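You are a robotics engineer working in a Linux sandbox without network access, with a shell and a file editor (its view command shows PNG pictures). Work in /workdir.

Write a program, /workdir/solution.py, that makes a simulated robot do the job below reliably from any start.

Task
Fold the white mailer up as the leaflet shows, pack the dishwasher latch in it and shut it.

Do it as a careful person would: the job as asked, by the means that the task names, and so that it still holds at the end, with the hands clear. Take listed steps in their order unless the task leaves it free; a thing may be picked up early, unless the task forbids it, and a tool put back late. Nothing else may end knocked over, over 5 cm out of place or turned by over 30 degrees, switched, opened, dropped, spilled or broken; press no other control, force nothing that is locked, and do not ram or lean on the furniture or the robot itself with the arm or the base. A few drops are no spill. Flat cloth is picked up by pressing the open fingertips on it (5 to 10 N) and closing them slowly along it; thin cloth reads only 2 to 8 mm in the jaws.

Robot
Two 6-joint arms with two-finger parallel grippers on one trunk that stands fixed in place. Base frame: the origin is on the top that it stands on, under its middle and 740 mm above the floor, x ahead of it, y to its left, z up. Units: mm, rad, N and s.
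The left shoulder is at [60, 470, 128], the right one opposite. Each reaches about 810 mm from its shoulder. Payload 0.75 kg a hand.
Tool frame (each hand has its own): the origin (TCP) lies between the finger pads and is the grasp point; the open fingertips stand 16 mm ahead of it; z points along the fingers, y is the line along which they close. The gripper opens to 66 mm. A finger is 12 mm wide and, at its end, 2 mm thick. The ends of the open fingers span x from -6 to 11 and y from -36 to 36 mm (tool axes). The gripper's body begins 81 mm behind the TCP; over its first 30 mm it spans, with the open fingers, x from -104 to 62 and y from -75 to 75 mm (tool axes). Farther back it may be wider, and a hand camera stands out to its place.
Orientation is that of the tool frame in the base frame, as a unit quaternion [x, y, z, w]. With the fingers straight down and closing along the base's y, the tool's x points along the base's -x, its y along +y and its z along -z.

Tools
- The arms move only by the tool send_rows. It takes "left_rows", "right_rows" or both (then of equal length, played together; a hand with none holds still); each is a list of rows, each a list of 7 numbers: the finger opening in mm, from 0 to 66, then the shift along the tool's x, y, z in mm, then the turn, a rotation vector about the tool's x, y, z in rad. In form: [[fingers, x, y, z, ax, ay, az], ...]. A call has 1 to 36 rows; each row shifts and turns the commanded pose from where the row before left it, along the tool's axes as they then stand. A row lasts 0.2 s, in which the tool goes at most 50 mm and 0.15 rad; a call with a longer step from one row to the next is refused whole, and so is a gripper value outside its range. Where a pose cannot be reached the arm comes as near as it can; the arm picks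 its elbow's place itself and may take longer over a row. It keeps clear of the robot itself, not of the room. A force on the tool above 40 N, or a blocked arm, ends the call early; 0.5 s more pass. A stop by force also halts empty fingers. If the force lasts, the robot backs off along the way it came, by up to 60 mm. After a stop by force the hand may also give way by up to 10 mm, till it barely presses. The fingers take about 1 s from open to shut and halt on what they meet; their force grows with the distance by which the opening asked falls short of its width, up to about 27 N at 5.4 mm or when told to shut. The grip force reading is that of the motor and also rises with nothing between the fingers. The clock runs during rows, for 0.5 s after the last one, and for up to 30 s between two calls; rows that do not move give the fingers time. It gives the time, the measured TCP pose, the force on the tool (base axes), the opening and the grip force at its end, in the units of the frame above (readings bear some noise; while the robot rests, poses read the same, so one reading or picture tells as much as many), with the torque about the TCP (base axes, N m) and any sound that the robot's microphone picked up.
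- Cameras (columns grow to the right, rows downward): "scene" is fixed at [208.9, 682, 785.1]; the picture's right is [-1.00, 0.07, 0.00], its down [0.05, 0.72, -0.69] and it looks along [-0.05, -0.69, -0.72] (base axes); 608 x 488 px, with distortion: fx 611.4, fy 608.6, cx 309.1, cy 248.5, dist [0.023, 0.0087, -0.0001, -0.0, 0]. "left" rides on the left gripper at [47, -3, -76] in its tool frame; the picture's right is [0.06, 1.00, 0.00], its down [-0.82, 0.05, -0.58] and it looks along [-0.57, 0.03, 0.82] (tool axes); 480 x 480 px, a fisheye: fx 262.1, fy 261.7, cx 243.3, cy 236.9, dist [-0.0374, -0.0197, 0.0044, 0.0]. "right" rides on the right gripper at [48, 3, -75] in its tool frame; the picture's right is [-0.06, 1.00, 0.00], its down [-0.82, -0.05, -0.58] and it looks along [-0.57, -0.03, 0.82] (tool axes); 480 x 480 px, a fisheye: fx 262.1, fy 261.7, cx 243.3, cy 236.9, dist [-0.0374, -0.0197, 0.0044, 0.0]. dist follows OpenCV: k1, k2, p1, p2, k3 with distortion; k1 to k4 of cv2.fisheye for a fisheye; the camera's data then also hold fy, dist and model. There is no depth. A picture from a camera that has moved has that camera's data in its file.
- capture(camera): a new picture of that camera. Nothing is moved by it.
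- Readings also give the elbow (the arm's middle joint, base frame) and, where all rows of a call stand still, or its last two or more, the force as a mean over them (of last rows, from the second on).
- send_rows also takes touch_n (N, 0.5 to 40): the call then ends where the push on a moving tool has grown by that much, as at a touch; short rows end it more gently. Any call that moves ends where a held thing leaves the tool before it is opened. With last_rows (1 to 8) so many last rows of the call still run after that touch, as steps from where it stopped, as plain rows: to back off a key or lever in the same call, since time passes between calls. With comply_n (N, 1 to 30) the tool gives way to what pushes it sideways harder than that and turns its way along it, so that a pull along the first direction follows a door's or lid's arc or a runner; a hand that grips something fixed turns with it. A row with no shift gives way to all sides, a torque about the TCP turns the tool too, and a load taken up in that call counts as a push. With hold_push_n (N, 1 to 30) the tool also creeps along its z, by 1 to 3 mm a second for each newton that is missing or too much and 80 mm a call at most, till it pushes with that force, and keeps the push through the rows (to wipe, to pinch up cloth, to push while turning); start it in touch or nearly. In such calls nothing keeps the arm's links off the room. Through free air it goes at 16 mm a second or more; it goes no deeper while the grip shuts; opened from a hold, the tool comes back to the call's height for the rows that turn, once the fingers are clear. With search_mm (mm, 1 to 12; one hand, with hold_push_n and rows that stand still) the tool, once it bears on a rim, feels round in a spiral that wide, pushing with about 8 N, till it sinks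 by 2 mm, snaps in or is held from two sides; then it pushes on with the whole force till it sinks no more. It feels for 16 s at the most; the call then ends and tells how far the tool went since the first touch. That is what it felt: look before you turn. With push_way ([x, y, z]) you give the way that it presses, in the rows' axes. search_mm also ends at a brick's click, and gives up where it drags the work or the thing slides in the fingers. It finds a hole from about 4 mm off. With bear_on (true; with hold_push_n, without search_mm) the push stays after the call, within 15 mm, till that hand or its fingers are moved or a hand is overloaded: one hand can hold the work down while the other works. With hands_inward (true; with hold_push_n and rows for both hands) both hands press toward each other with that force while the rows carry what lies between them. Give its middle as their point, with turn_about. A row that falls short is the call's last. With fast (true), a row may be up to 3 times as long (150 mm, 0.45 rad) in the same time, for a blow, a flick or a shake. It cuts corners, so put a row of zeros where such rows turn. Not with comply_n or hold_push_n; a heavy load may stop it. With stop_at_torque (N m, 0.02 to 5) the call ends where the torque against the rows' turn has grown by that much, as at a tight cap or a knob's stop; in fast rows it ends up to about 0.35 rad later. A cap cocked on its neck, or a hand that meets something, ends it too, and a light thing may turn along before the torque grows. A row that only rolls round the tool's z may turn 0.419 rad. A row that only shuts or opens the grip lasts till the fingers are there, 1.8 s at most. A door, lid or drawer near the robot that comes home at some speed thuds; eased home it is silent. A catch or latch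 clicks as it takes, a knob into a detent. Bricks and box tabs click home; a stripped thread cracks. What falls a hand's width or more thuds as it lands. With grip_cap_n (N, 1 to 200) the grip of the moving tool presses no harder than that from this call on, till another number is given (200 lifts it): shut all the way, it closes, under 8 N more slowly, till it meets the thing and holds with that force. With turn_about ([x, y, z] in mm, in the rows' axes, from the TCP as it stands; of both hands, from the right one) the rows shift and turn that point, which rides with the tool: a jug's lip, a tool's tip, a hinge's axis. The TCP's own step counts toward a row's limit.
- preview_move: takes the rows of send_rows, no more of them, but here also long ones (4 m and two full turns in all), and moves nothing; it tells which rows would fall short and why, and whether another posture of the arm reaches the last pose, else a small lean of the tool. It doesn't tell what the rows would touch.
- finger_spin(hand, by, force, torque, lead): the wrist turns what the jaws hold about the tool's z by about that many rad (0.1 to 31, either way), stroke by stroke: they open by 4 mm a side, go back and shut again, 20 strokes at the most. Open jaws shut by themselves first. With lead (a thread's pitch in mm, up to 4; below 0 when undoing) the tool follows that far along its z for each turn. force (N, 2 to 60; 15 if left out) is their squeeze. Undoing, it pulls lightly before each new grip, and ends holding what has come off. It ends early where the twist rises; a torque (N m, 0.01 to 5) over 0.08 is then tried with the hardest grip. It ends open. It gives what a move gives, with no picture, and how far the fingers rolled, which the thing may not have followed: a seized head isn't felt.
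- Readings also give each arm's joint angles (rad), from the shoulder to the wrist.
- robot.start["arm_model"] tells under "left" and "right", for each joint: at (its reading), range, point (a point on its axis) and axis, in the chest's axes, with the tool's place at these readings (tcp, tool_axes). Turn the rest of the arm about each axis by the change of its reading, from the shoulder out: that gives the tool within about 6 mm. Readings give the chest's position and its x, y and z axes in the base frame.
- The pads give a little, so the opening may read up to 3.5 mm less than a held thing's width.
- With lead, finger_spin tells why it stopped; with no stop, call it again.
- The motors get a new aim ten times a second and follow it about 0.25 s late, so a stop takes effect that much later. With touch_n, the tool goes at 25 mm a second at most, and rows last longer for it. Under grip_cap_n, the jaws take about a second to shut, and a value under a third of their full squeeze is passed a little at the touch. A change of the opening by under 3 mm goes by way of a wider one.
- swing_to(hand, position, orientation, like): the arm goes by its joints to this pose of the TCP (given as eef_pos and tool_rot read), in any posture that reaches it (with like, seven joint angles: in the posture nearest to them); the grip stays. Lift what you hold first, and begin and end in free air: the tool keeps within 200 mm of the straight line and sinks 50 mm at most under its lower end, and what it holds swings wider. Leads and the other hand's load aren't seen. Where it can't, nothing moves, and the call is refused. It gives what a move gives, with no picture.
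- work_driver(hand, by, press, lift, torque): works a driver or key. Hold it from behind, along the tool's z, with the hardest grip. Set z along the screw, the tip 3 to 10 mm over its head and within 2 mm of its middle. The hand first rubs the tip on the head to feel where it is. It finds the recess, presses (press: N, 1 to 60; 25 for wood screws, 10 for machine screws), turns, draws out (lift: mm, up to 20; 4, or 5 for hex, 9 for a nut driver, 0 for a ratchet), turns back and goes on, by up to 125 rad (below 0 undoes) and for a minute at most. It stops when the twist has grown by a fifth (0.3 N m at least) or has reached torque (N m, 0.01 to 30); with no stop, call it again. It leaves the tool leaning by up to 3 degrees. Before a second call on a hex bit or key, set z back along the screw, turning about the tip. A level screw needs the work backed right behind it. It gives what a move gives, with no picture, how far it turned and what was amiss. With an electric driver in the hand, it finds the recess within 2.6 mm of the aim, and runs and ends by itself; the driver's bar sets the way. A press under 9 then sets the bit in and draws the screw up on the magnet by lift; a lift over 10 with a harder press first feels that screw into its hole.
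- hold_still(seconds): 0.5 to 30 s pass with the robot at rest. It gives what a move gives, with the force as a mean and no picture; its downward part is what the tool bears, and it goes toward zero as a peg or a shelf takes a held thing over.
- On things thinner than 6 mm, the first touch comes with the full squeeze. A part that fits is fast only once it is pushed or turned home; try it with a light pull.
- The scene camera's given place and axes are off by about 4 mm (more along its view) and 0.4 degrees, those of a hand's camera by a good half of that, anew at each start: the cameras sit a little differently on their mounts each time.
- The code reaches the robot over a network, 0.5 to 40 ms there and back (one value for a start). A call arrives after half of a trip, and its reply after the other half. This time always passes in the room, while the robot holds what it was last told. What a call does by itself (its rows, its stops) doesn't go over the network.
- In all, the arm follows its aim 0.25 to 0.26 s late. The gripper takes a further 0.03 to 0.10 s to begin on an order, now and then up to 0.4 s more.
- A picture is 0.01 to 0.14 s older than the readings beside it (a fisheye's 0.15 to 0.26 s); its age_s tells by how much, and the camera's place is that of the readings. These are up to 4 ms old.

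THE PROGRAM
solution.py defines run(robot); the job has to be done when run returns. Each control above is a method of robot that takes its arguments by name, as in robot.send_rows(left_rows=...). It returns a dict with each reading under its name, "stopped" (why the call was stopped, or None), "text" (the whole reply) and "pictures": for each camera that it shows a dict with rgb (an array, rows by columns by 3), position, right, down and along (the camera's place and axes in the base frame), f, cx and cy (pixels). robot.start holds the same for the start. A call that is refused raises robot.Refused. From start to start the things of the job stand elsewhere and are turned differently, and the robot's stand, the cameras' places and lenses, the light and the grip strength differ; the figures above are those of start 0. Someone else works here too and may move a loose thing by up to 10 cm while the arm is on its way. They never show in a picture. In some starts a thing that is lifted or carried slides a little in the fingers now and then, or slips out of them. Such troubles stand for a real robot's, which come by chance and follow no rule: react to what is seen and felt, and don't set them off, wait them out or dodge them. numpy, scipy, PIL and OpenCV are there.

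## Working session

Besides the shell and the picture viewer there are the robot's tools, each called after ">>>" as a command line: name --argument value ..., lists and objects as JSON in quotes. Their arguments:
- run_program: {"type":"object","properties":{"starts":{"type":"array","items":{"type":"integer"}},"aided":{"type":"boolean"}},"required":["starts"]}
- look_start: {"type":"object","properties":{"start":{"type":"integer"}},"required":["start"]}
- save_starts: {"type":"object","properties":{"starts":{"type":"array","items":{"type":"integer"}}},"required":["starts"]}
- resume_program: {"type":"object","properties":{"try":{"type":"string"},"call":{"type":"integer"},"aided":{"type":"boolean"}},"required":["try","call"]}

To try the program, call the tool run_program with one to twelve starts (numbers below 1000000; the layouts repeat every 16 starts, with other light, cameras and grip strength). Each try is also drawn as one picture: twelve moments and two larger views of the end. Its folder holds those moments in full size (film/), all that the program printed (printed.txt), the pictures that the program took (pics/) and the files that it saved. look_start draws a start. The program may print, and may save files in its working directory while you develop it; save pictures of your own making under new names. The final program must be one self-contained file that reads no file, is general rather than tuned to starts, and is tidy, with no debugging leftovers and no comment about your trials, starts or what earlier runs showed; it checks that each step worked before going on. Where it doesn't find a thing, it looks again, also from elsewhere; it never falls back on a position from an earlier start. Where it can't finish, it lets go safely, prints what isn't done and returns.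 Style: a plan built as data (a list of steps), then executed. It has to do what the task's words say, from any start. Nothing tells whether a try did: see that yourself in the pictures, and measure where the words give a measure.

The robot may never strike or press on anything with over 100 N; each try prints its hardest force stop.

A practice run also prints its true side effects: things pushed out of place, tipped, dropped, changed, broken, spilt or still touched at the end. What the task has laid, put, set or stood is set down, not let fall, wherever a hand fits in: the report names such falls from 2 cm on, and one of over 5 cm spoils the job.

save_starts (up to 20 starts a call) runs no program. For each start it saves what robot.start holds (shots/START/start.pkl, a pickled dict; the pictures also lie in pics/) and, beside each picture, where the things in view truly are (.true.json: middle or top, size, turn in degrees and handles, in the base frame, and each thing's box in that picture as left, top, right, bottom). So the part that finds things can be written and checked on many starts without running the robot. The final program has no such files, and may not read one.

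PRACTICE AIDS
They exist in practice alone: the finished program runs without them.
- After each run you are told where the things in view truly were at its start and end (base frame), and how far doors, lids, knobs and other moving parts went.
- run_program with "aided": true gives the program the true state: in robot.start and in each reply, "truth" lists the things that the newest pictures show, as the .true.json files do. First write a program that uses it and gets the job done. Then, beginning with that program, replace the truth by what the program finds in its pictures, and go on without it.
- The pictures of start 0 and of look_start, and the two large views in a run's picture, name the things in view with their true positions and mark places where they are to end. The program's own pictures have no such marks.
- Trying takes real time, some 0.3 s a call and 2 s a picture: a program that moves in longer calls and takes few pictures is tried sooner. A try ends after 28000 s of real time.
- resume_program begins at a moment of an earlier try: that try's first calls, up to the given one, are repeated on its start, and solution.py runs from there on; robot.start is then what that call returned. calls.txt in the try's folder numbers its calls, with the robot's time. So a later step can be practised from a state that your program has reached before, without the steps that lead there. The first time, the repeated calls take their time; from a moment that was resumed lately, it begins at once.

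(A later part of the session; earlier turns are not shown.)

```bash
cd /workdir && sed -n 520,841p src/p3.py; cat src/dv.py
```

```text
            lean = 17 / np.tan(np.radians(job.angle(wall)))
            return Pose([sign * (56.5 + lean - 38 * s), 90 + 38 * c, 17] + 5 * out,
                        tool(np.interp(turn, turns, tilts), np.interp(turn, turns, azimuths) - 180, 180), 0, -force * out)

        beside = against(-25).shifted(y=45)
        job.swing(near=[beside.shifted(z=70), against(0), against(90), against(170)])
        job.go(near=[beside.shifted(z=10), against(-20)])
        job.go(60, near=[against(turn, 2 + (turn > 90)) for turn in (*range(0, 150, 15), farthest)])
        job.arms.wait(10)
        job.go(80, near=[*map(against, range(150, 89, -15)), against(80).shifted(y=90, z=30)])
    behind = Pose([-115, 108, 105], tool(50, -90, 180))  # the back wall has given way: push it upright by the wing
    job.go(near=[behind.shifted(95, 62), behind.shifted(0, 62), behind])
    job.go(60, near=[behind.shifted(63), behind.shifted(30), behind.shifted(30, 62), behind.shifted(115, 92)])
    job.go(far=ABOVE_BASE)


def under_side(angle, reach, force=0, tilt=50, x=10):
    """The outer finger of the open hand under the outer side wall."""
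    R = tool(tilt, -90, -90)
    y, z = [93.4, 1.5] + reach * heading(angle) - 1.5 * heading(angle + 90)
    return Pose([x, y, z], R, OPEN, [0, *force * heading(angle + 90)], finger(R, [0, 1, 0], OPEN))


def crease_side(job, by):
    """With the blank tilted, a finger goes under the side wall; the hand grips it there and creases its top."""
    def grip(*arguments):
        return (side_grip(*arguments) if by == 'side' else front_grip(job.angle('front'), *arguments)).mirrored()

    def astride(wall, top, gap=0, back=-1):
        y, z = [93.4, 1.5] + 51 * heading(wall) + back * heading(top)
        return Pose([10, y, z], tool(90 - top, -90, -90), gap)

    job.arms.clicks = 0
    if job.angle('top') > 28:
        return
    upright = grip() if by == 'side' else front_grip(88).mirrored()
    tilted = rolled(upright, 8, -95, 2) if by == 'side' else rolled(upright, 6, -201, 2)
    job.swing(far=[grip(100, 40), grip()],
              near=[under_side(15, 150, tilt=40), under_side(5, 70), under_side(90, 42, tilt=55), astride(60, 100)])
    job.go(far=[grip(36, 40)], near=[under_side(3, 125)])
    job.go(far=[grip()])
    job.go(40, far=[tilted])
    job.go(60, near=[under_side(5, 75)])
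    job.go(40, far=[upright])
    job.go(far=[upright.but(gap=40), upright.but(gap=40).shifted(z=64)])
    hold_base(job)
    job.go(60, near=[under_side(20, 62, 1), astride(27, 40, 36)])
    job.go(near=[astride(27, 40)])
    job.go(60, near=[astride(22, 65), astride(14, 90), astride(8, 113)])
    job.arms.wait(8)
    job.go(60, near=[astride(20, 108), astride(40, 104), astride(55, 108), astride(35, 96)])
    job.go(near=[astride(28, 88, 36), astride(28, 88, 36, 85)])
    job.go(far=ABOVE_BASE)


def roll_side_over(job):
    """The outer finger raises the side wall, the other rolls its inner half over."""
    def jaws(inner, outer, gap, push):
        dy, dz = np.subtract(inner, outer)
        R, width = tool(np.degrees(np.arctan2(dz, -dy)), -90, -90), np.hypot(dy, dz)
        return Pose([10, *outer], R, width if gap is None else gap, [0, *push], finger(R, [0, 1, 0], width))

    def rolling(wall, bend, outer_reach, inner_reach, gap, push):
        hinge = np.array([93.4, 1.5])
        outer = hinge + outer_reach * heading(wall) + 1.5 * heading(wall - 90)
        knee = hinge + 51 * heading(wall) + 6.7 * heading(wall + min(bend, 100))
        return jaws(knee + inner_reach * heading(wall + bend) + 1.5 * heading(wall + bend - 90), outer, gap, push)

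    def pinch(y, z, gap, force=0):
        return jaws((y - max(gap, 10), z), (y, z), gap, (0, -force))

    def stroke(start, end):
        """Lightly gripped, the inner wall is stroked down toward its slots."""
        job.arms.set_grip(hand, 0, 9)
        job.go(20, near=[pinch(95, start, 0, 14), pinch(95, end, 0, 22)])
        job.arms.wait(1)

    hand, outside = job.hand('near'), under_side(0, 0).but(p=[10, 155, 12])
    job.swing(near=[outside.shifted(y=45, z=90), outside, under_side(88, 42), pinch(96, 9, 27)])
    hold_base(job)
    job.go(near=[outside.shifted(y=45, z=63), outside])
    raised = under_side(88, 43, 6, 60)
    job.go(60, near=[under_side(14, 43), under_side(30, 42, 4), under_side(45, 42, 4), under_side(60, 42, 5),
                     under_side(75, 42, 6, 55), raised, raised.but(gap=46, at=finger(raised.R, [0, 1, 0], 46))])
    job.go(40, near=[rolling(87, 64, 36, 28, 46, (-6, -2)), rolling(86, 82, 30, 29, 46, (-4, -5)),
                     rolling(85, 98, 21, 30, 46, (-3, -7)), rolling(85, 120, 21, 31, None, (-3, -8))])
    job.go(far=ABOVE_BASE)
    # The fingertip stays on the inner wall's face till that is nearly upright: its end would jam on the pad.
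    job.go(40, near=[jaws((69, 32), (96, 21), None, (-3, -6)), jaws((77, 26), (96, 21), None, (-3, -5))])
    stroke(19, 9)
    for z, seconds in ((9, 2), (6, 4), (6, 8)):
        job.go(40, near=[pinch(95, z, 0, 3)])
        job.arms.set_grip(hand, 0)
        job.arms.wait(seconds)
        closed = job.gap('near') < 12
        stroke(z, 3)
        if closed:
            break
    job.go(40, near=[pinch(95, 4, 0, 10)])
    job.arms.set_grip(hand, 24)
    job.go(40, near=[pinch(101, 12, 24), pinch(101, 12, OPEN)], far=[ABOVE_BASE[-1].shifted(y=-50)])
    job.go(near=[pinch(101, 50, OPEN), jaws((48, 100), (108, 72), OPEN, (0, 0))])


def lock_tabs(job):
    """A press on the rolled wall's top drives its tabs home."""
    right = 'far' if job.side > 0 else 'near'  # the right hand has the shorter way to either wall
    for x, y in ((20, 86), (5, 84), (32, 88)):
        if job.arms.clicks:
            break
        on_top = Pose([x, y, 54], Ry(18) @ tool(0, 90 * job.side, 0))
        job.swing(**{right: [on_top.shifted(15, 0, 40), on_top]})
        job.hold_down(right, on_top, 28)
        job.go(**{right: [on_top.shifted(z=6), on_top.shifted(15, 0, 46)]})
    require(job.arms.clicks, 'the tabs did not click home')
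    job.shape = job.expected = job.folded(ROLLED)
    job.look()


def fold_wing(job):
    """A fingertip sweeps the lid's wing far inward, so that it springs back to a little past square."""
    def against(turn, force=0):
        c, s = heading(turn)
        out, turns = np.array([-c, s, 0]), [0, 45, 90, 130, 170]
        back = np.interp(turn, [0, 45], [job.angle('back'), 91.5])  # the push takes the back wall to its stop
        hinge = -56 + np.radians(93.5 * (back - 90) + 43 * max(job.angle('lid'), 0))
        R = tool(np.interp(turn, turns, [68, 68, 66, 64, 62]), np.interp(turn, turns, [112, 95, 75, 60, 45]) - 180, 180)
        return Pose([hinge + 29 * s, 82 + 29 * c, 95] + 4.5 * out, R, 0, -force * out)

    holder = Pose([4, -25, 4], tool(14, 160, 168))
    above = [holder.shifted(z=6), holder.shifted(z=26), holder.shifted(16, 0, 106)]
    job.swing(far=[above[-1], holder])
    job.hold_down('far', holder)
    job.swing(near=[against(-30).shifted(y=60), against(0), against(90), against(160)])
    job.go(near=[against(-25)])
    job.go(50, near=[against(turn, 6) for turn in (*range(0, 151, 15), 162)])
    job.arms.wait(20)
    job.go(80, near=[*map(against, range(150, 74, -15)), against(75).shifted(y=80)])
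    job.go(far=above)


def pack_latch(job):
    def inside(z, gap=0, aside=(0, 0)):
        return job.world(Pose([-2 + 0.2 * (z - 17), 0, z], Ry(15) @ tool(0, -90, 0), gap).shifted(*aside))

    if latch_in_box(job):
        return
    fetch_latch(job)
    job.arms.move(left=[inside(24, aside=(-70, 250)), inside(24, aside=(-20, 225))])
    require_latch_held(job)
    job.arms.move(left=[inside(80, aside=(15, 175)), inside(80)])
    require_latch_held(job)
    job.arms.move(40, left=[inside(16)])
    job.latch = None
    job.arms.move(80, left=[inside(16, 48), inside(90, 48), inside(90, OPEN, (15, 60))])
    job.look()
    require(latch_in_box(job), 'the latch is not seen in the box')


ON_RIM = Pose([5, 89, 54], tool(50, -90, -90))
ABOVE_RIM = [ON_RIM.shifted(z=6), ON_RIM.shifted(y=45, z=46)]


def lid_edge(lid):
    """x and z of the hinge between the lid and its tuck flap."""
    return [-56, 52.7] + 110.3 * heading(90 - lid)


def lid_lean(job):
    return job.angle('back') + job.angle('lid') - 90


def crease_lid(job):
    """The hand grips the tuck flap, creases it, and with it the lid's hinge."""
    def astride(tuck, lid=lid_lean(job), gap=0, back=-1, force=0):
        x, z = lid_edge(lid) + back * heading(90 - lid - tuck)
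        return Pose([x, -45, z], tool(lid + tuck, 180, 90), gap).pressing(force)

    tuck = job.angle('tuck')
    job.swing(near=[ABOVE_RIM[-1], ON_RIM], far=[astride(tuck + 5, gap=40, back=70), *map(astride, (0, 60, 110))])
    job.hold_down('near', ON_RIM, 22)
    job.go(far=[astride(tuck + 3, gap=40, back=10), astride(tuck, gap=40)])
    job.go(far=[astride(tuck)])
    job.go(60, far=[astride(turn, force=6) for turn in (30, 60, 95) if turn > tuck])
    job.go(60, far=[astride(100 - lid, lid, force=3) for lid in (10, 20, 30, 40, 48, 58)])
    job.arms.wait(5)
    job.go(80, far=[astride(42, 45), astride(42, 28)])
    job.go(far=[astride(42, 28, 30), astride(42, 28, 30, 60)], near=ABOVE_RIM)


def shut_lid(job):
    """The front finger bends the tuck flap in behind the front wall, then the other presses the lid home."""
    def leaning(tilt):
        return tool(tilt, 180, 90) @ Ry(-15)  # away from the hand on the rim

    def on_lid(lid, clear=0):
        return lid_edge(lid) - 40 * heading(90 - lid) + (1.5 + clear) * heading(180 - lid)

    def guiding(lid, tuck, clear=5, back=0, extra=0):
        down, out = heading(90 - lid - tuck), heading(180 - lid - tuck)
        tip = lid_edge(lid) + 33 * down + 1.5 * out
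        dx, dz = tip - on_lid(lid, clear)
        R, gap = leaning(max(-12, np.degrees(np.arctan2(-dz, dx)))), min(OPEN, np.hypot(dx, dz))
        # the force that balances the moments in both creases, within what friction bears
        tuck_moment, lid_moment = np.clip((tuck - tuck_rest) * 7, 0, 280), np.clip((lid - lid_rest) * 10, 0, 290)
        normal, (c, s) = tuck_moment / 33, heading(tuck)
        shear = np.clip(((lid_moment - tuck_moment) / 110 - normal * c) / s, -0.6 * normal, 0.6 * normal)
        fx, fz = shear * down - normal * out - extra * heading(180 - lid)
        return Pose([tip[0], 8, tip[1]] - back * R[:, 2], R, gap, [fx, 0, fz], finger(R, [1, 0, 0], gap))

    def pressing(lid, force, tilt=0, gap=62, clear=0):
        (x, z), R = on_lid(lid, clear), leaning(tilt)
        return Pose([x, 8, z], R, gap, at=finger(R, [-1, 0, 0], gap)).pressing(force)

    lid_rest, tuck_rest = lid_lean(job), np.clip(job.angle('tuck'), 30, 50)
    path = [guiding(*np.maximum(angles, (lid_rest + 2, tuck_rest + 2)))
            for angles in ((32, 46), (44, 56), (50, 70), (53, 85), (55, 100), (57, 119), (65, 119), (73, 116))]
    path = [guiding(lid_rest, tuck_rest, 8, 45), guiding(lid_rest, tuck_rest, 8, 8), *path,
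            guiding(75, 112, -1, extra=3), pressing(79, 6, 8, 50), pressing(83, 7)]
    if lid_rest > 70:  # the flap is in already
        path = [pressing(90, 0, clear=80), pressing(80, 0, clear=12)]
    job.swing(near=[ABOVE_RIM[-1], ON_RIM], far=path)
    job.hold_down('near', ON_RIM)
    job.go(60, far=path[1:2])
    job.go(40, far=path[2:] + [pressing(90, 14)])
    job.arms.wait(25)
    job.go(40, far=[pressing(90, 0, clear=7)])
    job.go(far=[pressing(90, 0, clear=80)], near=ABOVE_RIM)


# ---------------------------------------------------------------- the plan

# `folds` gives, for each panel that the step folds, the angles that it may rest at afterwards.
# When a step fails, so many steps before it as `redo` says are done again with it.
# A step with an `edge` is done only where the blank faces that edge of the table.
Step = namedtuple('Step', 'title action side arguments folds redo edge', defaults=(1, {}, {}, 0, None))
Fold = namedtuple('Fold', 'least usual most')
WALL, EAR, WING = Fold(65, 85, 110), Fold(55, 90, 125), Fold(75, 95, 130)
BENT, HIDDEN = Fold(-45, -11, 45), Fold(-np.inf, 90, np.inf)
CREASED = {'outer': Fold(5, 19, 80), 'top': Fold(28, 58, 125)}
ROLLED = {'outer': Fold(72, 90, 108), 'top': HIDDEN, 'inner': HIDDEN, 'front ear': HIDDEN, 'back ear': HIDDEN}
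FRONT = {'front': WALL, 'front ear+': BENT, 'front ear-': BENT}
TRIES = 3
SEARCH = [Step('find the mailer and the latch', find_mailer)]
PLAN = [
    Step('move the leaflet farther off', carry_leaflet, arguments=dict(home=False), edge='near'),
    Step('put the latch aside', put_latch_aside, arguments=dict(spot=LATCH_SPOT), edge='far'),
    Step('slide the blank to the edge of the table', slide_to_edge),
    Step('put the latch aside', put_latch_aside, arguments=dict(spot=Place(330, 380, -45)), edge='near'),
    Step('refine the calibration', refine_calibration, edge='far'),
    Step('fold the front wall up', fold_front, -1, folds=FRONT, edge='far'),
    Step('fold the front wall up', turn_front_up, folds=FRONT, edge='near'),
    Step('bring the blank round', move_mailer, 1,
         dict(goal=(190, 20, 75), by='front', via=[(-25, 150, 148), (170, 140, 145)], grip_y=-45), edge='near'),
    Step('turn the lid to the right hand', move_mailer, -1, dict(goal=(238, -110, 40), by='front', inset=32)),
    Step('fold the back wall up', fold_back, -1, folds={'back': WALL}),
    Step('turn the left side to the hands', move_mailer, -1, dict(goal=(215, -110, -25), by='front')),
    Step('fold the left ears in', fold_ears, 1, folds={'front ear': EAR, 'back ear': EAR}),
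    Step('crease the left wall', crease_side, 1, dict(by='front'), CREASED),
    Step('roll the left wall over', roll_side_over, 1, folds=ROLLED),
    Step('lock the left wall', lock_tabs, 1, redo=1),
    Step('turn the right side to the hands', move_mailer, 1, dict(goal=(222, -5, 25), by='side')),
    Step('fold the right ears in', fold_ears, -1, folds={'front ear': EAR, 'back ear': EAR}),
    Step('crease the right wall', crease_side, -1, dict(by='side'), CREASED),
    Step('roll the right wall over', roll_side_over, -1, folds=ROLLED),
    Step('lock the right wall', lock_tabs, -1, redo=1),
    Step('fold the right wing in', fold_wing, -1, folds={'wing': WING}),
    Step('turn the left side to the hands', move_mailer, 1, dict(goal=(195, -35, -25), by='side')),
    Step('fold the left wing in', fold_wing, 1, folds={'wing': WING}),
    Step('pack the latch', pack_latch),
    Step('crease the lid', crease_lid, folds={'lid': Fold(8, 26, 50), 'tuck': Fold(25, 43, 70)}),
    Step('shut the lid', shut_lid, folds={'lid': Fold(79, 90, 105), 'tuck': HIDDEN}),
    Step('put the leaflet back', carry_leaflet, arguments=dict(home=True), edge='near'),
]


def perform(job, step):
    job.side = step.side
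    job.expected = job.folded(step.folds)
    step.action(job, **step.arguments)
    if step.folds:
        job.look(step.folds)


def recover(job, steps, place):
    """Before the last step is tried again: free the hands, look, and fetch the mailer back if it has been moved."""
    job.back_off()
    if job.edge_x:
        job.look()
        placings = [step for step in steps if step.action in (slide_to_edge, move_mailer)]
        if placings and placings[-1] is not steps[-1] and not job.lies_at(place, (15, 25, 10)):
            perform(job, placings[-1])
    for step in steps[-1 - steps[-1].redo:-1]:
        perform(job, step)


def carry_out(job, steps):
    """Do the steps in order; tells whether all were done."""
    for number, step in enumerate(steps):
        place = job.place
        for attempt in range(TRIES):
            try:
                if attempt:
                    recover(job, steps[:number + 1], place)
                perform(job, step)
                break
            except Failed as trouble:
                print(f'Trying to {step.title}: {trouble}.')
        else:
            with suppress(Failed):
                job.back_off()
            print('Not done:', '; '.join(left.title for left in steps[number:]))
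            return False
    return True


def run(robot):
    job = Job(robot)
    if carry_out(job, SEARCH) and carry_out(job, [step for step in PLAN if step.edge in (None, job.edge)]):
        print('The latch is packed and the mailer is shut.')
    else:
        print('The job is not finished.')


# ======== DEV wrapper
import pickle as _pk, time as _tm, os as _os
if RESUME: RESUME=RESUME.replace('@',re.search(r'start(\d+)',_os.getcwd())[1])
_LOG=open('log.txt','a')
def log(*a): print(*a,file=_LOG,flush=True)
_NAMES={'front wall':'front','back wall':'back','lid':'lid','tuck flap':'tuck'}
for _s,_k in(('left','-'),('right','+')):
    for _a,_b in(('front ear','front ear'),('back ear','back ear'),('outer wall','outer'),('wall top','top'),('inner wall','inner'),('lid wing','wing')): _NAMES[f'{_s} {_a}']=_b+_k
_AB=lambda k:''.join(w[0] for w in k.rstrip('+-').split()).upper()+k[len(k.rstrip('+-')):] if k not in('tuck',) else 'Tk'
def _sh(s): return ' '.join(f'{_AB(k)}{v:.0f}' for k,v in s.items() if abs(v)>=2.5)
def _I(v,d=0): return '('+' '.join(f'{x:.{d}f}' for x in v)+')'
class _Robot:
    def __init__(s,robot,base): s.robot=robot; s.n=base; s.start=robot.start; s.Refused=robot.Refused; s.place=None; s.shape={}; s.latch=None; s.tilt=0; s.fresh=set(); s.see(robot.start)
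    def see(s,r):
        for t in r.get('truth') or []:
            n=t['name']
            if n=='white mailer': s.place=np.array([*t['centre'][:2],(t['yaw']+90)%360-180]); s.tilt=t.get('tilt',0)
            elif n=='dishwasher latch': s.latch=[*t['centre'],t['yaw']]
            elif n[13:] in _NAMES and 'now' in t: s.shape[_NAMES[n[13:]]]=t['now']
    def __getattr__(s,k):
        def f(**kw):
            s.n+=1
            try: r=getattr(s.robot,k)(**kw)
            except s.Refused as e: log('   refused',s.n,k,str(e)[:150]); raise
            s.see(r)
            if r.get('stopped'): log('   STOP',s.n,r['stopped'][:120])
            open('texts.txt','a').write(f'## {s.n} {k}\n'+r.get('text','').split('truth')[0][:1500]+'\n')
            if 'out of reach' in r.get('text',''): log('   SHORT',s.n,re.search('.*out of reach.*',r['text'])[0][:150])
            if r.get('heard'): log('   heard',s.n,r['heard'])
            return r
        return f
_D=dict(looks=[],off=np.zeros(3),n=0)
def _state(job): return (_I(job.robot.place)+(f' t{job.robot.tilt}' if job.robot.tilt else '')+' '+_sh(job.robot.shape)) if job.robot.place is not None else ''
_go=Job.go
def _go2(job,speed=120,**paths):
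    _go(job,speed,**paths)
    M=Rz(job.place.yaw); log('     go',job.robot.n,*[r[0]+_I(M.T@job.arms.arm[job.hand(r)].miss()*[1,job.side,1])+f'g{job.gap(r):.1f}' for r in paths],_state(job))
Job.go=_go2
_track=track
_lik=likeness
def likeness(*a): _D['q']=_lik(*a); return _D['q']
def track(shots,edge,place,*guesses):
    job=_D['job']; R=job.robot; t0=_tm.time()
    rec=dict(call=R.n,title=_D['title'],place=tuple(place),guesses=guesses,true=(R.place,dict(R.shape)),edge=job.edge,shots=[(s.arm.hand,s.q,s.arm.offsets,s.arm.mount,s.lens) for s in shots])
    _pk.dump(rec,open(f'look{R.n:03d}.pkl','wb'))
    found=_track(shots,edge,place,*guesses); q=_D.get('q',0)
    if R.place is None: log('   saw',R.n,'q%.2f'%q,found and _I(found[0])+' '+_sh(found[1])); return found
    err=np.subtract(found[0],R.place) if found else np.full(3,99); bad={k:(v,R.shape[k]) for k,v in (found[1] if found else {}).items() if k in R.shape and abs(v-R.shape[k])>7}
    log('   saw',R.n,'q%.2f'%q,'err',_I(err,1),*[f'{_AB(k)}{a:.0f}/{b:.0f}' for k,(a,b) in bad.items()],'| true',_state(job))
    if TRUTH and (abs(err-_D['off']).max()>6 or any(abs(a-b)>25 for a,b in bad.values())):
        log('   OVERRIDE'); return Place(*(R.place+_D['off'])),{**guesses[0],**R.shape}
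    return found
_cs=calibration_series
def calibration_series(job,views):
    n=len(sum(job.series,[]))
    try: _cs(job,views)
    finally:
        _,m=calibrate(job.arms.arm,job.series,job.places)
        log('   calib',len(m),'views, misfit max %.1f'%m.max(),_I(job.place,1),*[_I(np.degrees(a.offsets),1) for a in job.arms.arm.values()])
        if job.robot.place is not None: _D['off']=np.subtract(job.place,job.robot.place); log('   err',_I(_D['off'],1))
_sl=search_latch
def search_latch(shot,near=None,*a,**k):
    r=_sl(shot,near,*a,**k); _pk.dump(dict(shots=[(shot.arm.hand,shot.q,shot.arm.offsets,shot.arm.mount,shot.lens)],near=near and tuple(near),true=_D['job'].robot.latch),open(f'latch{_D["job"].robot.n:03d}{shot.arm.hand[0]}{abs(shot.q[0]):.2f}.pkl','wb')); log('   latch',_D['job'].robot.n,'%.2f'%r[0],_I(r[1]),'true',_D['job'].robot.latch); return r
_perform=perform
def perform(job,step):
    i=[s is step for s in PLAN].index(True); _D['title']=step.title
    if i==STOP_AT: raise SystemExit
    log(f'-- {i} {step.title}, after call {job.robot.n}',f'edge {job.edge}' if i==1 else '')
    _pk.dump(dict(call=job.robot.n,place=job.place and tuple(job.place),shape=job.shape,latch=job.latch and tuple(job.latch),edge=job.edge,off=_D['off'],places=[tuple(p) for p in job.places],
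        series=[[(g.shot.arm.hand,g.shot.q,g.shot.given,g.camera,g.weight) for g in s] for s in job.series],cal={h:(a.offsets,a.mount) for h,a in job.arms.arm.items()}),open(f'state{i:02d}.pkl','wb')) if not _os.path.exists(f'state{i:02d}.pkl') else None
    try: _perform(job,step)
    except Failed as e: log('   FAILED',job.robot.n,e,_state(job)); raise
_rec=recover
def recover(job,*a):
    try: _rec(job,*a)
    except Failed as e: log('   RECOVER FAILED',job.robot.n,e); raise
_init=Job.__init__
def _init2(job,robot):
    _init(job,robot); _D['job']=job
    if RESUME:
        S=_pk.load(open(RESUME,'rb')); job.robot.n=S['call']
        job.place=S['place'] and Place(*S['place']); job.shape=S['shape']; job.latch=S['latch'] and Place(*S['latch']); job.edge=S['edge']; _D['off']=S['off']; job.places=[Place(*p) for p in S['places']]
        for h,a in job.arms.arm.items(): a.offsets,a.mount=S['cal'][h]
        def mk(h,q,given,cam,w): s=Shot.__new__(Shot); s.arm,s.q,s.given=job.arms.arm[h],q,given; return Sighting(s,cam,w)
        job.series=[[mk(*g) for g in s] for s in S['series']]
        job.expected=job.shape; job.arms.settle()
Job.__init__=_init2
_run=run
def run(robot):
    global perform
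    first=int(RESUME[-6:-4]) if RESUME else 0; inner=perform
    perform=lambda job,step: inner(job,step) if [s is step for s in PLAN].index(True)>=first else None
    try: _run(_Robot(robot,0))
    except SystemExit: pass
    log('-- end after call',_D['job'].robot.n,_state(_D['job']))
```

```bash
cd /workdir && cat src/p1.py
```

```text
"""Fold the white mailer, pack the dishwasher latch in it and shut it.

Lengths are mm, forces N and angles degrees (joint angles rad). The hand cameras find the
mailer, calibrate the arms on it and check every step. PLAN, at the end, lists the steps.
"""
import re
from collections import namedtuple
from contextlib import suppress

import cv2
import numpy as np
from scipy.optimize import least_squares
from scipy.spatial.distance import cdist
from scipy.spatial.transform import Rotation


class Failed(Exception):
    """A step did not do what it should."""


def require(condition, trouble):
    if not condition:
        raise Failed(trouble)


# ---------------------------------------------------------------- geometry

def heading(deg):
    return np.array([np.cos(np.radians(deg)), np.sin(np.radians(deg))])


def rot(vector):
    return cv2.Rodrigues(np.asarray(vector, float))[0]


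def rotvec(matrix):
    return Rotation.from_matrix(matrix).as_rotvec()


def Rx(deg):
    return rot([np.radians(deg), 0, 0])


def Ry(deg):
    return rot([0, np.radians(deg), 0])


def Rz(deg):
    return rot([0, 0, np.radians(deg)])


def tool(tilt, azimuth, roll):
    """Fingers leaning by tilt from straight down toward azimuth; at roll 0 they close level."""
    return Rz(azimuth) @ Ry(180 - tilt) @ Rz(roll)


# ---------------------------------------------------------------- arms

SIDE, OTHER = {'left': 1, 'right': -1}, {'left': 'right', 'right': 'left'}
UPPER_ARM, FOREARM, HAND, ELBOW_BEND = 305.9, 300.0, 200.0, 0.1961
LIMITS = np.array([[-3.05, 3.05], [-1.81, 1.22], [0.04, 3.10], [-3.05, 3.05], [-1.83, 2.19], [-3.05, 3.05]])
JOINT_GIVE = np.radians([0.14, 0.14, 0.25, 0.6, 0.6, 1.0])  # per N m
TIP = np.array([2.5, 0, 16])  # between the fingertips, in tool axes
OPEN, FULL_GRIP = 66, 200
ASIDE = (0.45, -0.05, 1.45)  # shoulder and elbow joints that hold the hand high and out of the way
POLE = np.array([(-0.27 * z, 0, z) for z in range(0, 500, 25)])  # the robot's trunk


def shoulder(hand):
    return np.array([60., 470 * SIDE[hand], 128])


def chain(hand, q):
    """TCP, tool axes, and a point on each joint's axis with that axis."""
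    s = -SIDE[hand]
    base = shoulder(hand)
    R0 = rot([0, 0, s * q[0]])
    elbow = base + R0 @ rot([0, q[1] + ELBOW_BEND, 0])[:, 2] * UPPER_ARM
    R2 = R0 @ rot([0, q[1] + q[2], 0])
    wrist = elbow + R2[:, 2] * FOREARM
    R3 = R2 @ rot([0, 0, s * q[3]])
    R5 = R3 @ rot([0, q[4], 0]) @ rot([0, 0, s * q[5]])
    points = np.array([base, base, elbow, wrist, wrist, wrist])
    axes = np.array([[0, 0, s], R0[:, 1], R0[:, 1], s * R2[:, 2], R3[:, 1], s * R5[:, 2]])
    return wrist + R5[:, 2] * HAND, R5, points, axes


def forward(hand, q):
    return chain(hand, q)[:2]


def inverse(hand, p, R):
    """The postures that put the TCP at p with the axes R."""
    s = -SIDE[hand]
    w = p - R[:, 2] * HAND - shoulder(hand)
    cosine = (w @ w - UPPER_ARM ** 2 - FOREARM ** 2) / (2 * UPPER_ARM * FOREARM)
    if abs(cosine) > 1:
        return []
    bend, azimuth = np.arccos(cosine), np.arctan2(w[1], w[0])
    lean = np.arctan2(np.hypot(w[0], w[1]), w[2]) - np.arctan2(FOREARM * np.sin(bend), UPPER_ARM + FOREARM * cosine)
    W = (rot([0, 0, azimuth]) @ rot([0, lean + bend, 0])).T @ R
    postures = [np.array([s * azimuth, lean - ELBOW_BEND, bend + ELBOW_BEND, s * np.arctan2(k * W[1, 2], k * W[0, 2]),
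                          k * np.arccos(np.clip(W[2, 2], -1, 1)), s * np.arctan2(k * W[2, 1], -k * W[2, 0])])
                for k in (1, -1)]
    return [q for q in postures if leeway(q) >= 0]


def leeway(q):
    return min((q - LIMITS[:, 0]).min(), (LIMITS[:, 1] - q).min())


def nearest(postures, q):
    return min(postures, key=lambda other: abs(other - q).sum())


def slack(hand, q):
    """How far each joint sags under the arm's weight, and how far it sticks by friction."""
    _, R, points, axes = chain(hand, q)
    masses = [(0.8, points[1:3].mean(0), 1), (0.8, points[2:4].mean(0), 3), (0.9, points[3] + R @ [-10, 0, 70], 5)]
    load = np.zeros(6)
    for mass, centre, last in masses:
        arm = centre - points
        load += (np.arange(6) <= last) * mass * 9.8e-3 * (axes[:, 1] * arm[:, 0] - axes[:, 0] * arm[:, 1])
    sag = np.array([0, 0.11, -0.4, 0, 0, 0]) + [0, 0.135, 0.265, 0.75, 0.5, 0] * load
    return np.radians(sag), np.radians([0.28, 0.16 + 0.072 * abs(load[1]), 0.48, 0.17, 0.13, 0.25])


def hull(hand, q, gap):
    """Centres and radii of balls that enclose the hand and the forearm."""
    p, R, points, _ = chain(hand, q)
    half = [(2, gap / 2 + 2, 10, 8), (2, gap / 2 + 8, -15, 17), (2, gap / 2 + 16, -48, 27), (-5, 45, -88, 35)]
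    balls = np.array(half + [(x, -y, z, r) for x, y, z, r in half]
                     + [(-75, 0, -110, 48), (47, 0, -88, 30), (0, 0, -130, 42)])
    return np.vstack([p + balls[:, :3] @ R.T, np.linspace(points[2], points[3], 6)]), np.r_[balls[:, 3], [45] * 6]


def legs(hand, start, end):
    """The swing between two postures, cut into legs that stay near a straight line."""
    track = np.array([forward(hand, q)[0] for q in np.linspace(start, end, 9)])
    bulge = np.linalg.norm(track - np.linspace(track[0], track[-1], 9), axis=1).max()
    if bulge < 170 and track[:, 2].min() > track[[0, -1], 2].min() - 40:
        return [end]
    middle = start + 0.45 * (end - start)
    return legs(hand, start, middle) + legs(hand, middle, end)


class Pose:
    """The tool point `at` lies at p, the tool has the axes R and pushes with `push`."""

    def __init__(self, p, R, gap=0, push=(0, 0, 0), at=TIP):
        self.p, self.R, self.gap = np.array(p, float), R, gap
        self.push, self.at = np.array(push, float), np.array(at, float)

    @property
    def tcp(self):
        return self.p - self.R @ self.at

    def but(self, **changes):
        return Pose(**{**vars(self), **changes})

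    def shifted(self, x=0, y=0, z=0):
        return self.but(p=self.p + [x, y, z])

    def pressing(self, force):
        return self.but(push=(0, 0, -force))

    def turned(self, R):
        return Pose(R @ self.p, R @ self.R, self.gap, R @ self.push, self.at)

    def mirrored(self):
        S = np.diag([1., -1, 1])
        return Pose(S @ self.p, S @ self.R @ S, self.gap, S @ self.push, S @ self.at)

    def toward(self, goal, share):
        start = self.tcp + self.R @ goal.at
        return Pose(start + (goal.p - start) * share, self.R @ rot(rotvec(self.R.T @ goal.R) * share),
                    self.gap + (goal.gap - self.gap) * share, self.push + (goal.push - self.push) * share, goal.at)


def finger(R, direction, gap):
    """The tip of that finger which lies toward the direction, in tool axes."""
    return TIP + [0, np.sign(R[:, 1] @ direction) * gap / 2, 0]


class Arm:
    """Turns wanted poses into commands that allow for sag, friction, load and the joints' offsets."""

    def __init__(self, hand, reply):
        self.hand = hand
        self.offsets = np.zeros(6)  # true minus read joint angles
        self.mount = np.zeros(6)  # true minus given place and turn of the camera
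        self.read(reply)
        self.grip = OPEN if self.gap > 60 else max(0., self.gap)
        self.stay()

    def read(self, reply):
        q = np.delete(reply[self.hand + '_joint angles'], 2)
        R = Rotation.from_quat(reply[self.hand + '_tool_rot']).as_matrix()
        same = nearest(inverse(self.hand, np.array(reply[self.hand + '_eef_pos']), R) or [q], q)
        self.q = (q + same) / 2 if abs(same - q).max() < 0.004 else q
        self.gap = reply[self.hand + '_finger_gap']

    def stay(self):
        """Aim at where the arm is; gives the joint command that keeps it there."""
        p, R = forward(self.hand, self.q + self.offsets)
        return self.aim(Pose(p + R @ TIP, R, self.grip), self.q, np.zeros(6))

    def aim(self, pose, q, drag, wind=0):
        sag, stick = slack(self.hand, q)
        joints = q - sag + stick * drag + wind
        self.pose, self.wanted, self.drag, self.wind = pose, q, drag, wind
        self.command = forward(self.hand, joints)
        return joints

    def row(self, pose):
        postures = inverse(self.hand, pose.tcp, pose.R)
        require(postures, f'the {self.hand} hand cannot reach')
        q = nearest(postures, self.wanted) - self.offsets
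        require(abs(q - self.wanted).max() < 1, f'the {self.hand} wrist is at its limit')
        _, _, points, axes = chain(self.hand, q)
        wind = np.cross(axes, pose.p - points) @ pose.push / 1000 * JOINT_GIVE
        drag = np.clip(self.drag + (q + wind - self.wanted - self.wind) / np.radians(0.08), -1, 1)
        p, R = self.command
        self.aim(pose, q, drag, wind)
        if abs(pose.gap - self.grip) > 3.1 or pose.gap in (0, OPEN):  # smaller changes would open the jaws first
            self.grip = float(np.clip(pose.gap, 0, OPEN))
        return [self.grip, *(R.T @ (self.command[0] - p)).tolist(), *rotvec(R.T @ self.command[1]).tolist()]

    def posture(self, path):
        """The posture for the path's first pose from which the rest is followed best, or None."""
        def merit(q):
            worst, twist = leeway(q), abs(q[3])
            for a, b in zip(path, path[1:]):
                for pose in (a.toward(b, share) for share in (0.25, 0.5, 0.75, 1)):
                    q, before = nearest(inverse(self.hand, pose.tcp, pose.R) or [q + 9], q), q
                    if abs(q - before).max() > 1.3:
                        return -1
                    worst = min(worst, leeway(q))
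            return min(worst, 0.25) - 0.01 * twist
        return max(inverse(self.hand, path[0].tcp, path[0].R), key=merit, default=None)

    def miss(self):
        """Where the tool point is, less where it should be."""
        p, R = forward(self.hand, self.q + self.offsets)
        return p + R @ self.pose.at - self.pose.p


class Arms:
    """Both arms, moved through poses in the base frame."""

    def __init__(self, robot):
        self.robot = robot
        self.arm = {hand: Arm(hand, robot.start) for hand in SIDE}
        self.clicks = 0

    def call(self, control, **arguments):
        try:
            reply = getattr(self.robot, control)(**arguments)
        except self.robot.Refused as refusal:
            raise Failed(f'{control} was refused: {refusal}')
        for arm in self.arm.values():
            arm.read(reply)
        self.clicks += str(reply.get('heard')).count('click')
        return reply

    def wait(self, seconds):
        self.call('hold_still', seconds=seconds)

    def set_grip(self, hand, gap, force=FULL_GRIP):
        """Move the fingers alone; from now on they squeeze with this force at most."""
        arm = self.arm[hand]
        arm.grip, arm.pose = float(gap), arm.pose.but(gap=gap)
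        self.call('send_rows', grip_cap_n=force, **{hand + '_rows': [[arm.grip, 0, 0, 0, 0, 0, 0]]})

    def move(self, speed=120, **paths):
        """Each hand follows its list of poses in straight legs, in step with the other."""
        steps = {hand: [] for hand in paths}
        last = {hand: self.arm[hand].pose for hand in paths}
        for i in range(max(map(len, paths.values()))):
            legs = {hand: (last[hand], path[min(i, len(path) - 1)]) for hand, path in paths.items()}
            need = max(max(np.linalg.norm(b.tcp - a.tcp) / (0.2 * speed), abs(b.gap - a.gap) / 14,
                           np.linalg.norm(rotvec(a.R.T @ b.R)) / min(0.11, 0.002 * speed),
                           np.linalg.norm(b.push - a.push) / 4) for a, b in legs.values())
            count = max(1, int(np.ceil(need - 1e-6)))
            for hand, (a, b) in legs.items():
                steps[hand] += [a.toward(b, (k + 1) / count) for k in range(count)]
                last[hand] = b
        total = len(next(iter(steps.values())))
        for i in range(0, total, 36):
            idle = {hand: [arm.pose] for hand, arm in self.arm.items() if hand not in paths}
            rows = {hand + '_rows': [self.arm[hand].row(pose) for pose in poses[i:i + 36]]
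                    for hand, poses in steps.items()}
            reply = self.call('send_rows', **rows)
            stop, short = reply['stopped'], re.search(r'out of reach.*short by ([\d.]+) mm', reply['text'])
            if stop or short:
                # A flap that brushes both fingers counts as a held thing, so that stop is no failure.
                require(not stop or 'left the tool' in stop, f'the move was stopped: {stop}')
                require(not short or float(short[1]) < 8, 'a pose is out of reach')
                self.settle()
                if idle:
                    self.move(**idle)
                row = re.search(r'row (\d+)', stop or short[0])
                done = i + max(1, int(row[1]) - bool(stop) if row else 1)
                if done < total:
                    self.move(speed, **{hand: poses[done:] for hand, poses in steps.items()})
                return

    def settle(self):
        """After a stop the robot's commanded poses are unknown: set them anew, where the hands are."""
        for hand, arm in self.arm.items():
            self.send_joints(hand, arm.stay())

    def swing(self, hand, path, obstacles):
        """By the joints to the path's first pose, in a posture that suits the rest of it."""
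        arm, goal = self.arm[hand], path[0]
        q = arm.posture(path)
        require(q is not None, f'the {hand} hand cannot reach')
        q = q - arm.offsets
        route = self.route(hand, q, obstacles)
        stations = [arm.q] + [station for a, b in zip(route, route[1:]) for station in legs(hand, a, b)]
        for station in stations[1:-1]:
            self.send_joints(hand, station - slack(hand, station)[0])
        self.send_joints(hand, arm.aim(goal.but(gap=arm.pose.gap), q, np.sign(q - stations[-2])))
        if goal.gap != arm.pose.gap:
            self.move(**{hand: [goal]})

    def route(self, hand, goal, obstacles):
        """The postures on the clearest way to the goal: straight, or by way of the arm drawn up or aside."""
        arm, other = self.arm[hand], self.arm[OTHER[hand]]
        centres, radii = hull(other.hand, other.q + other.offsets, other.gap)
        centres, radii = np.vstack([centres, POLE, obstacles]), np.r_[radii, [25] * len(POLE), [4] * len(obstacles)]

        def clearance(route):
            balls = [hull(hand, q + arm.offsets, arm.gap) for a, b in zip(route, route[1:])
                     for q in np.linspace(a, b, 12)[1:]][:-1]
            return min(min((cdist(own, centres) - size[:, None] - radii).min(), (own[:, 2] - size).min())
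                       for own, size in balls)

        def detours(q):
            return [[], [np.maximum(q - [0, 0.22, 0, 0, 0, 0], LIMITS[:, 0])], [np.r_[ASIDE, q[3:]]]]

        routes = [[arm.q, *first, *second, goal] for first in detours(arm.q) for second in detours(goal)]
        if clearance(routes[0]) > 20:
            return routes[0]
        return max(routes, key=lambda route: min(clearance(route), 20) - 2 * len(route))

    def send_joints(self, hand, joints):
        p, R = forward(hand, joints)
        self.call('swing_to', hand=hand, position=p.tolist(), orientation=Rotation.from_matrix(R).as_quat().tolist(),
                  like=np.insert(joints, 2, 0).tolist())
```

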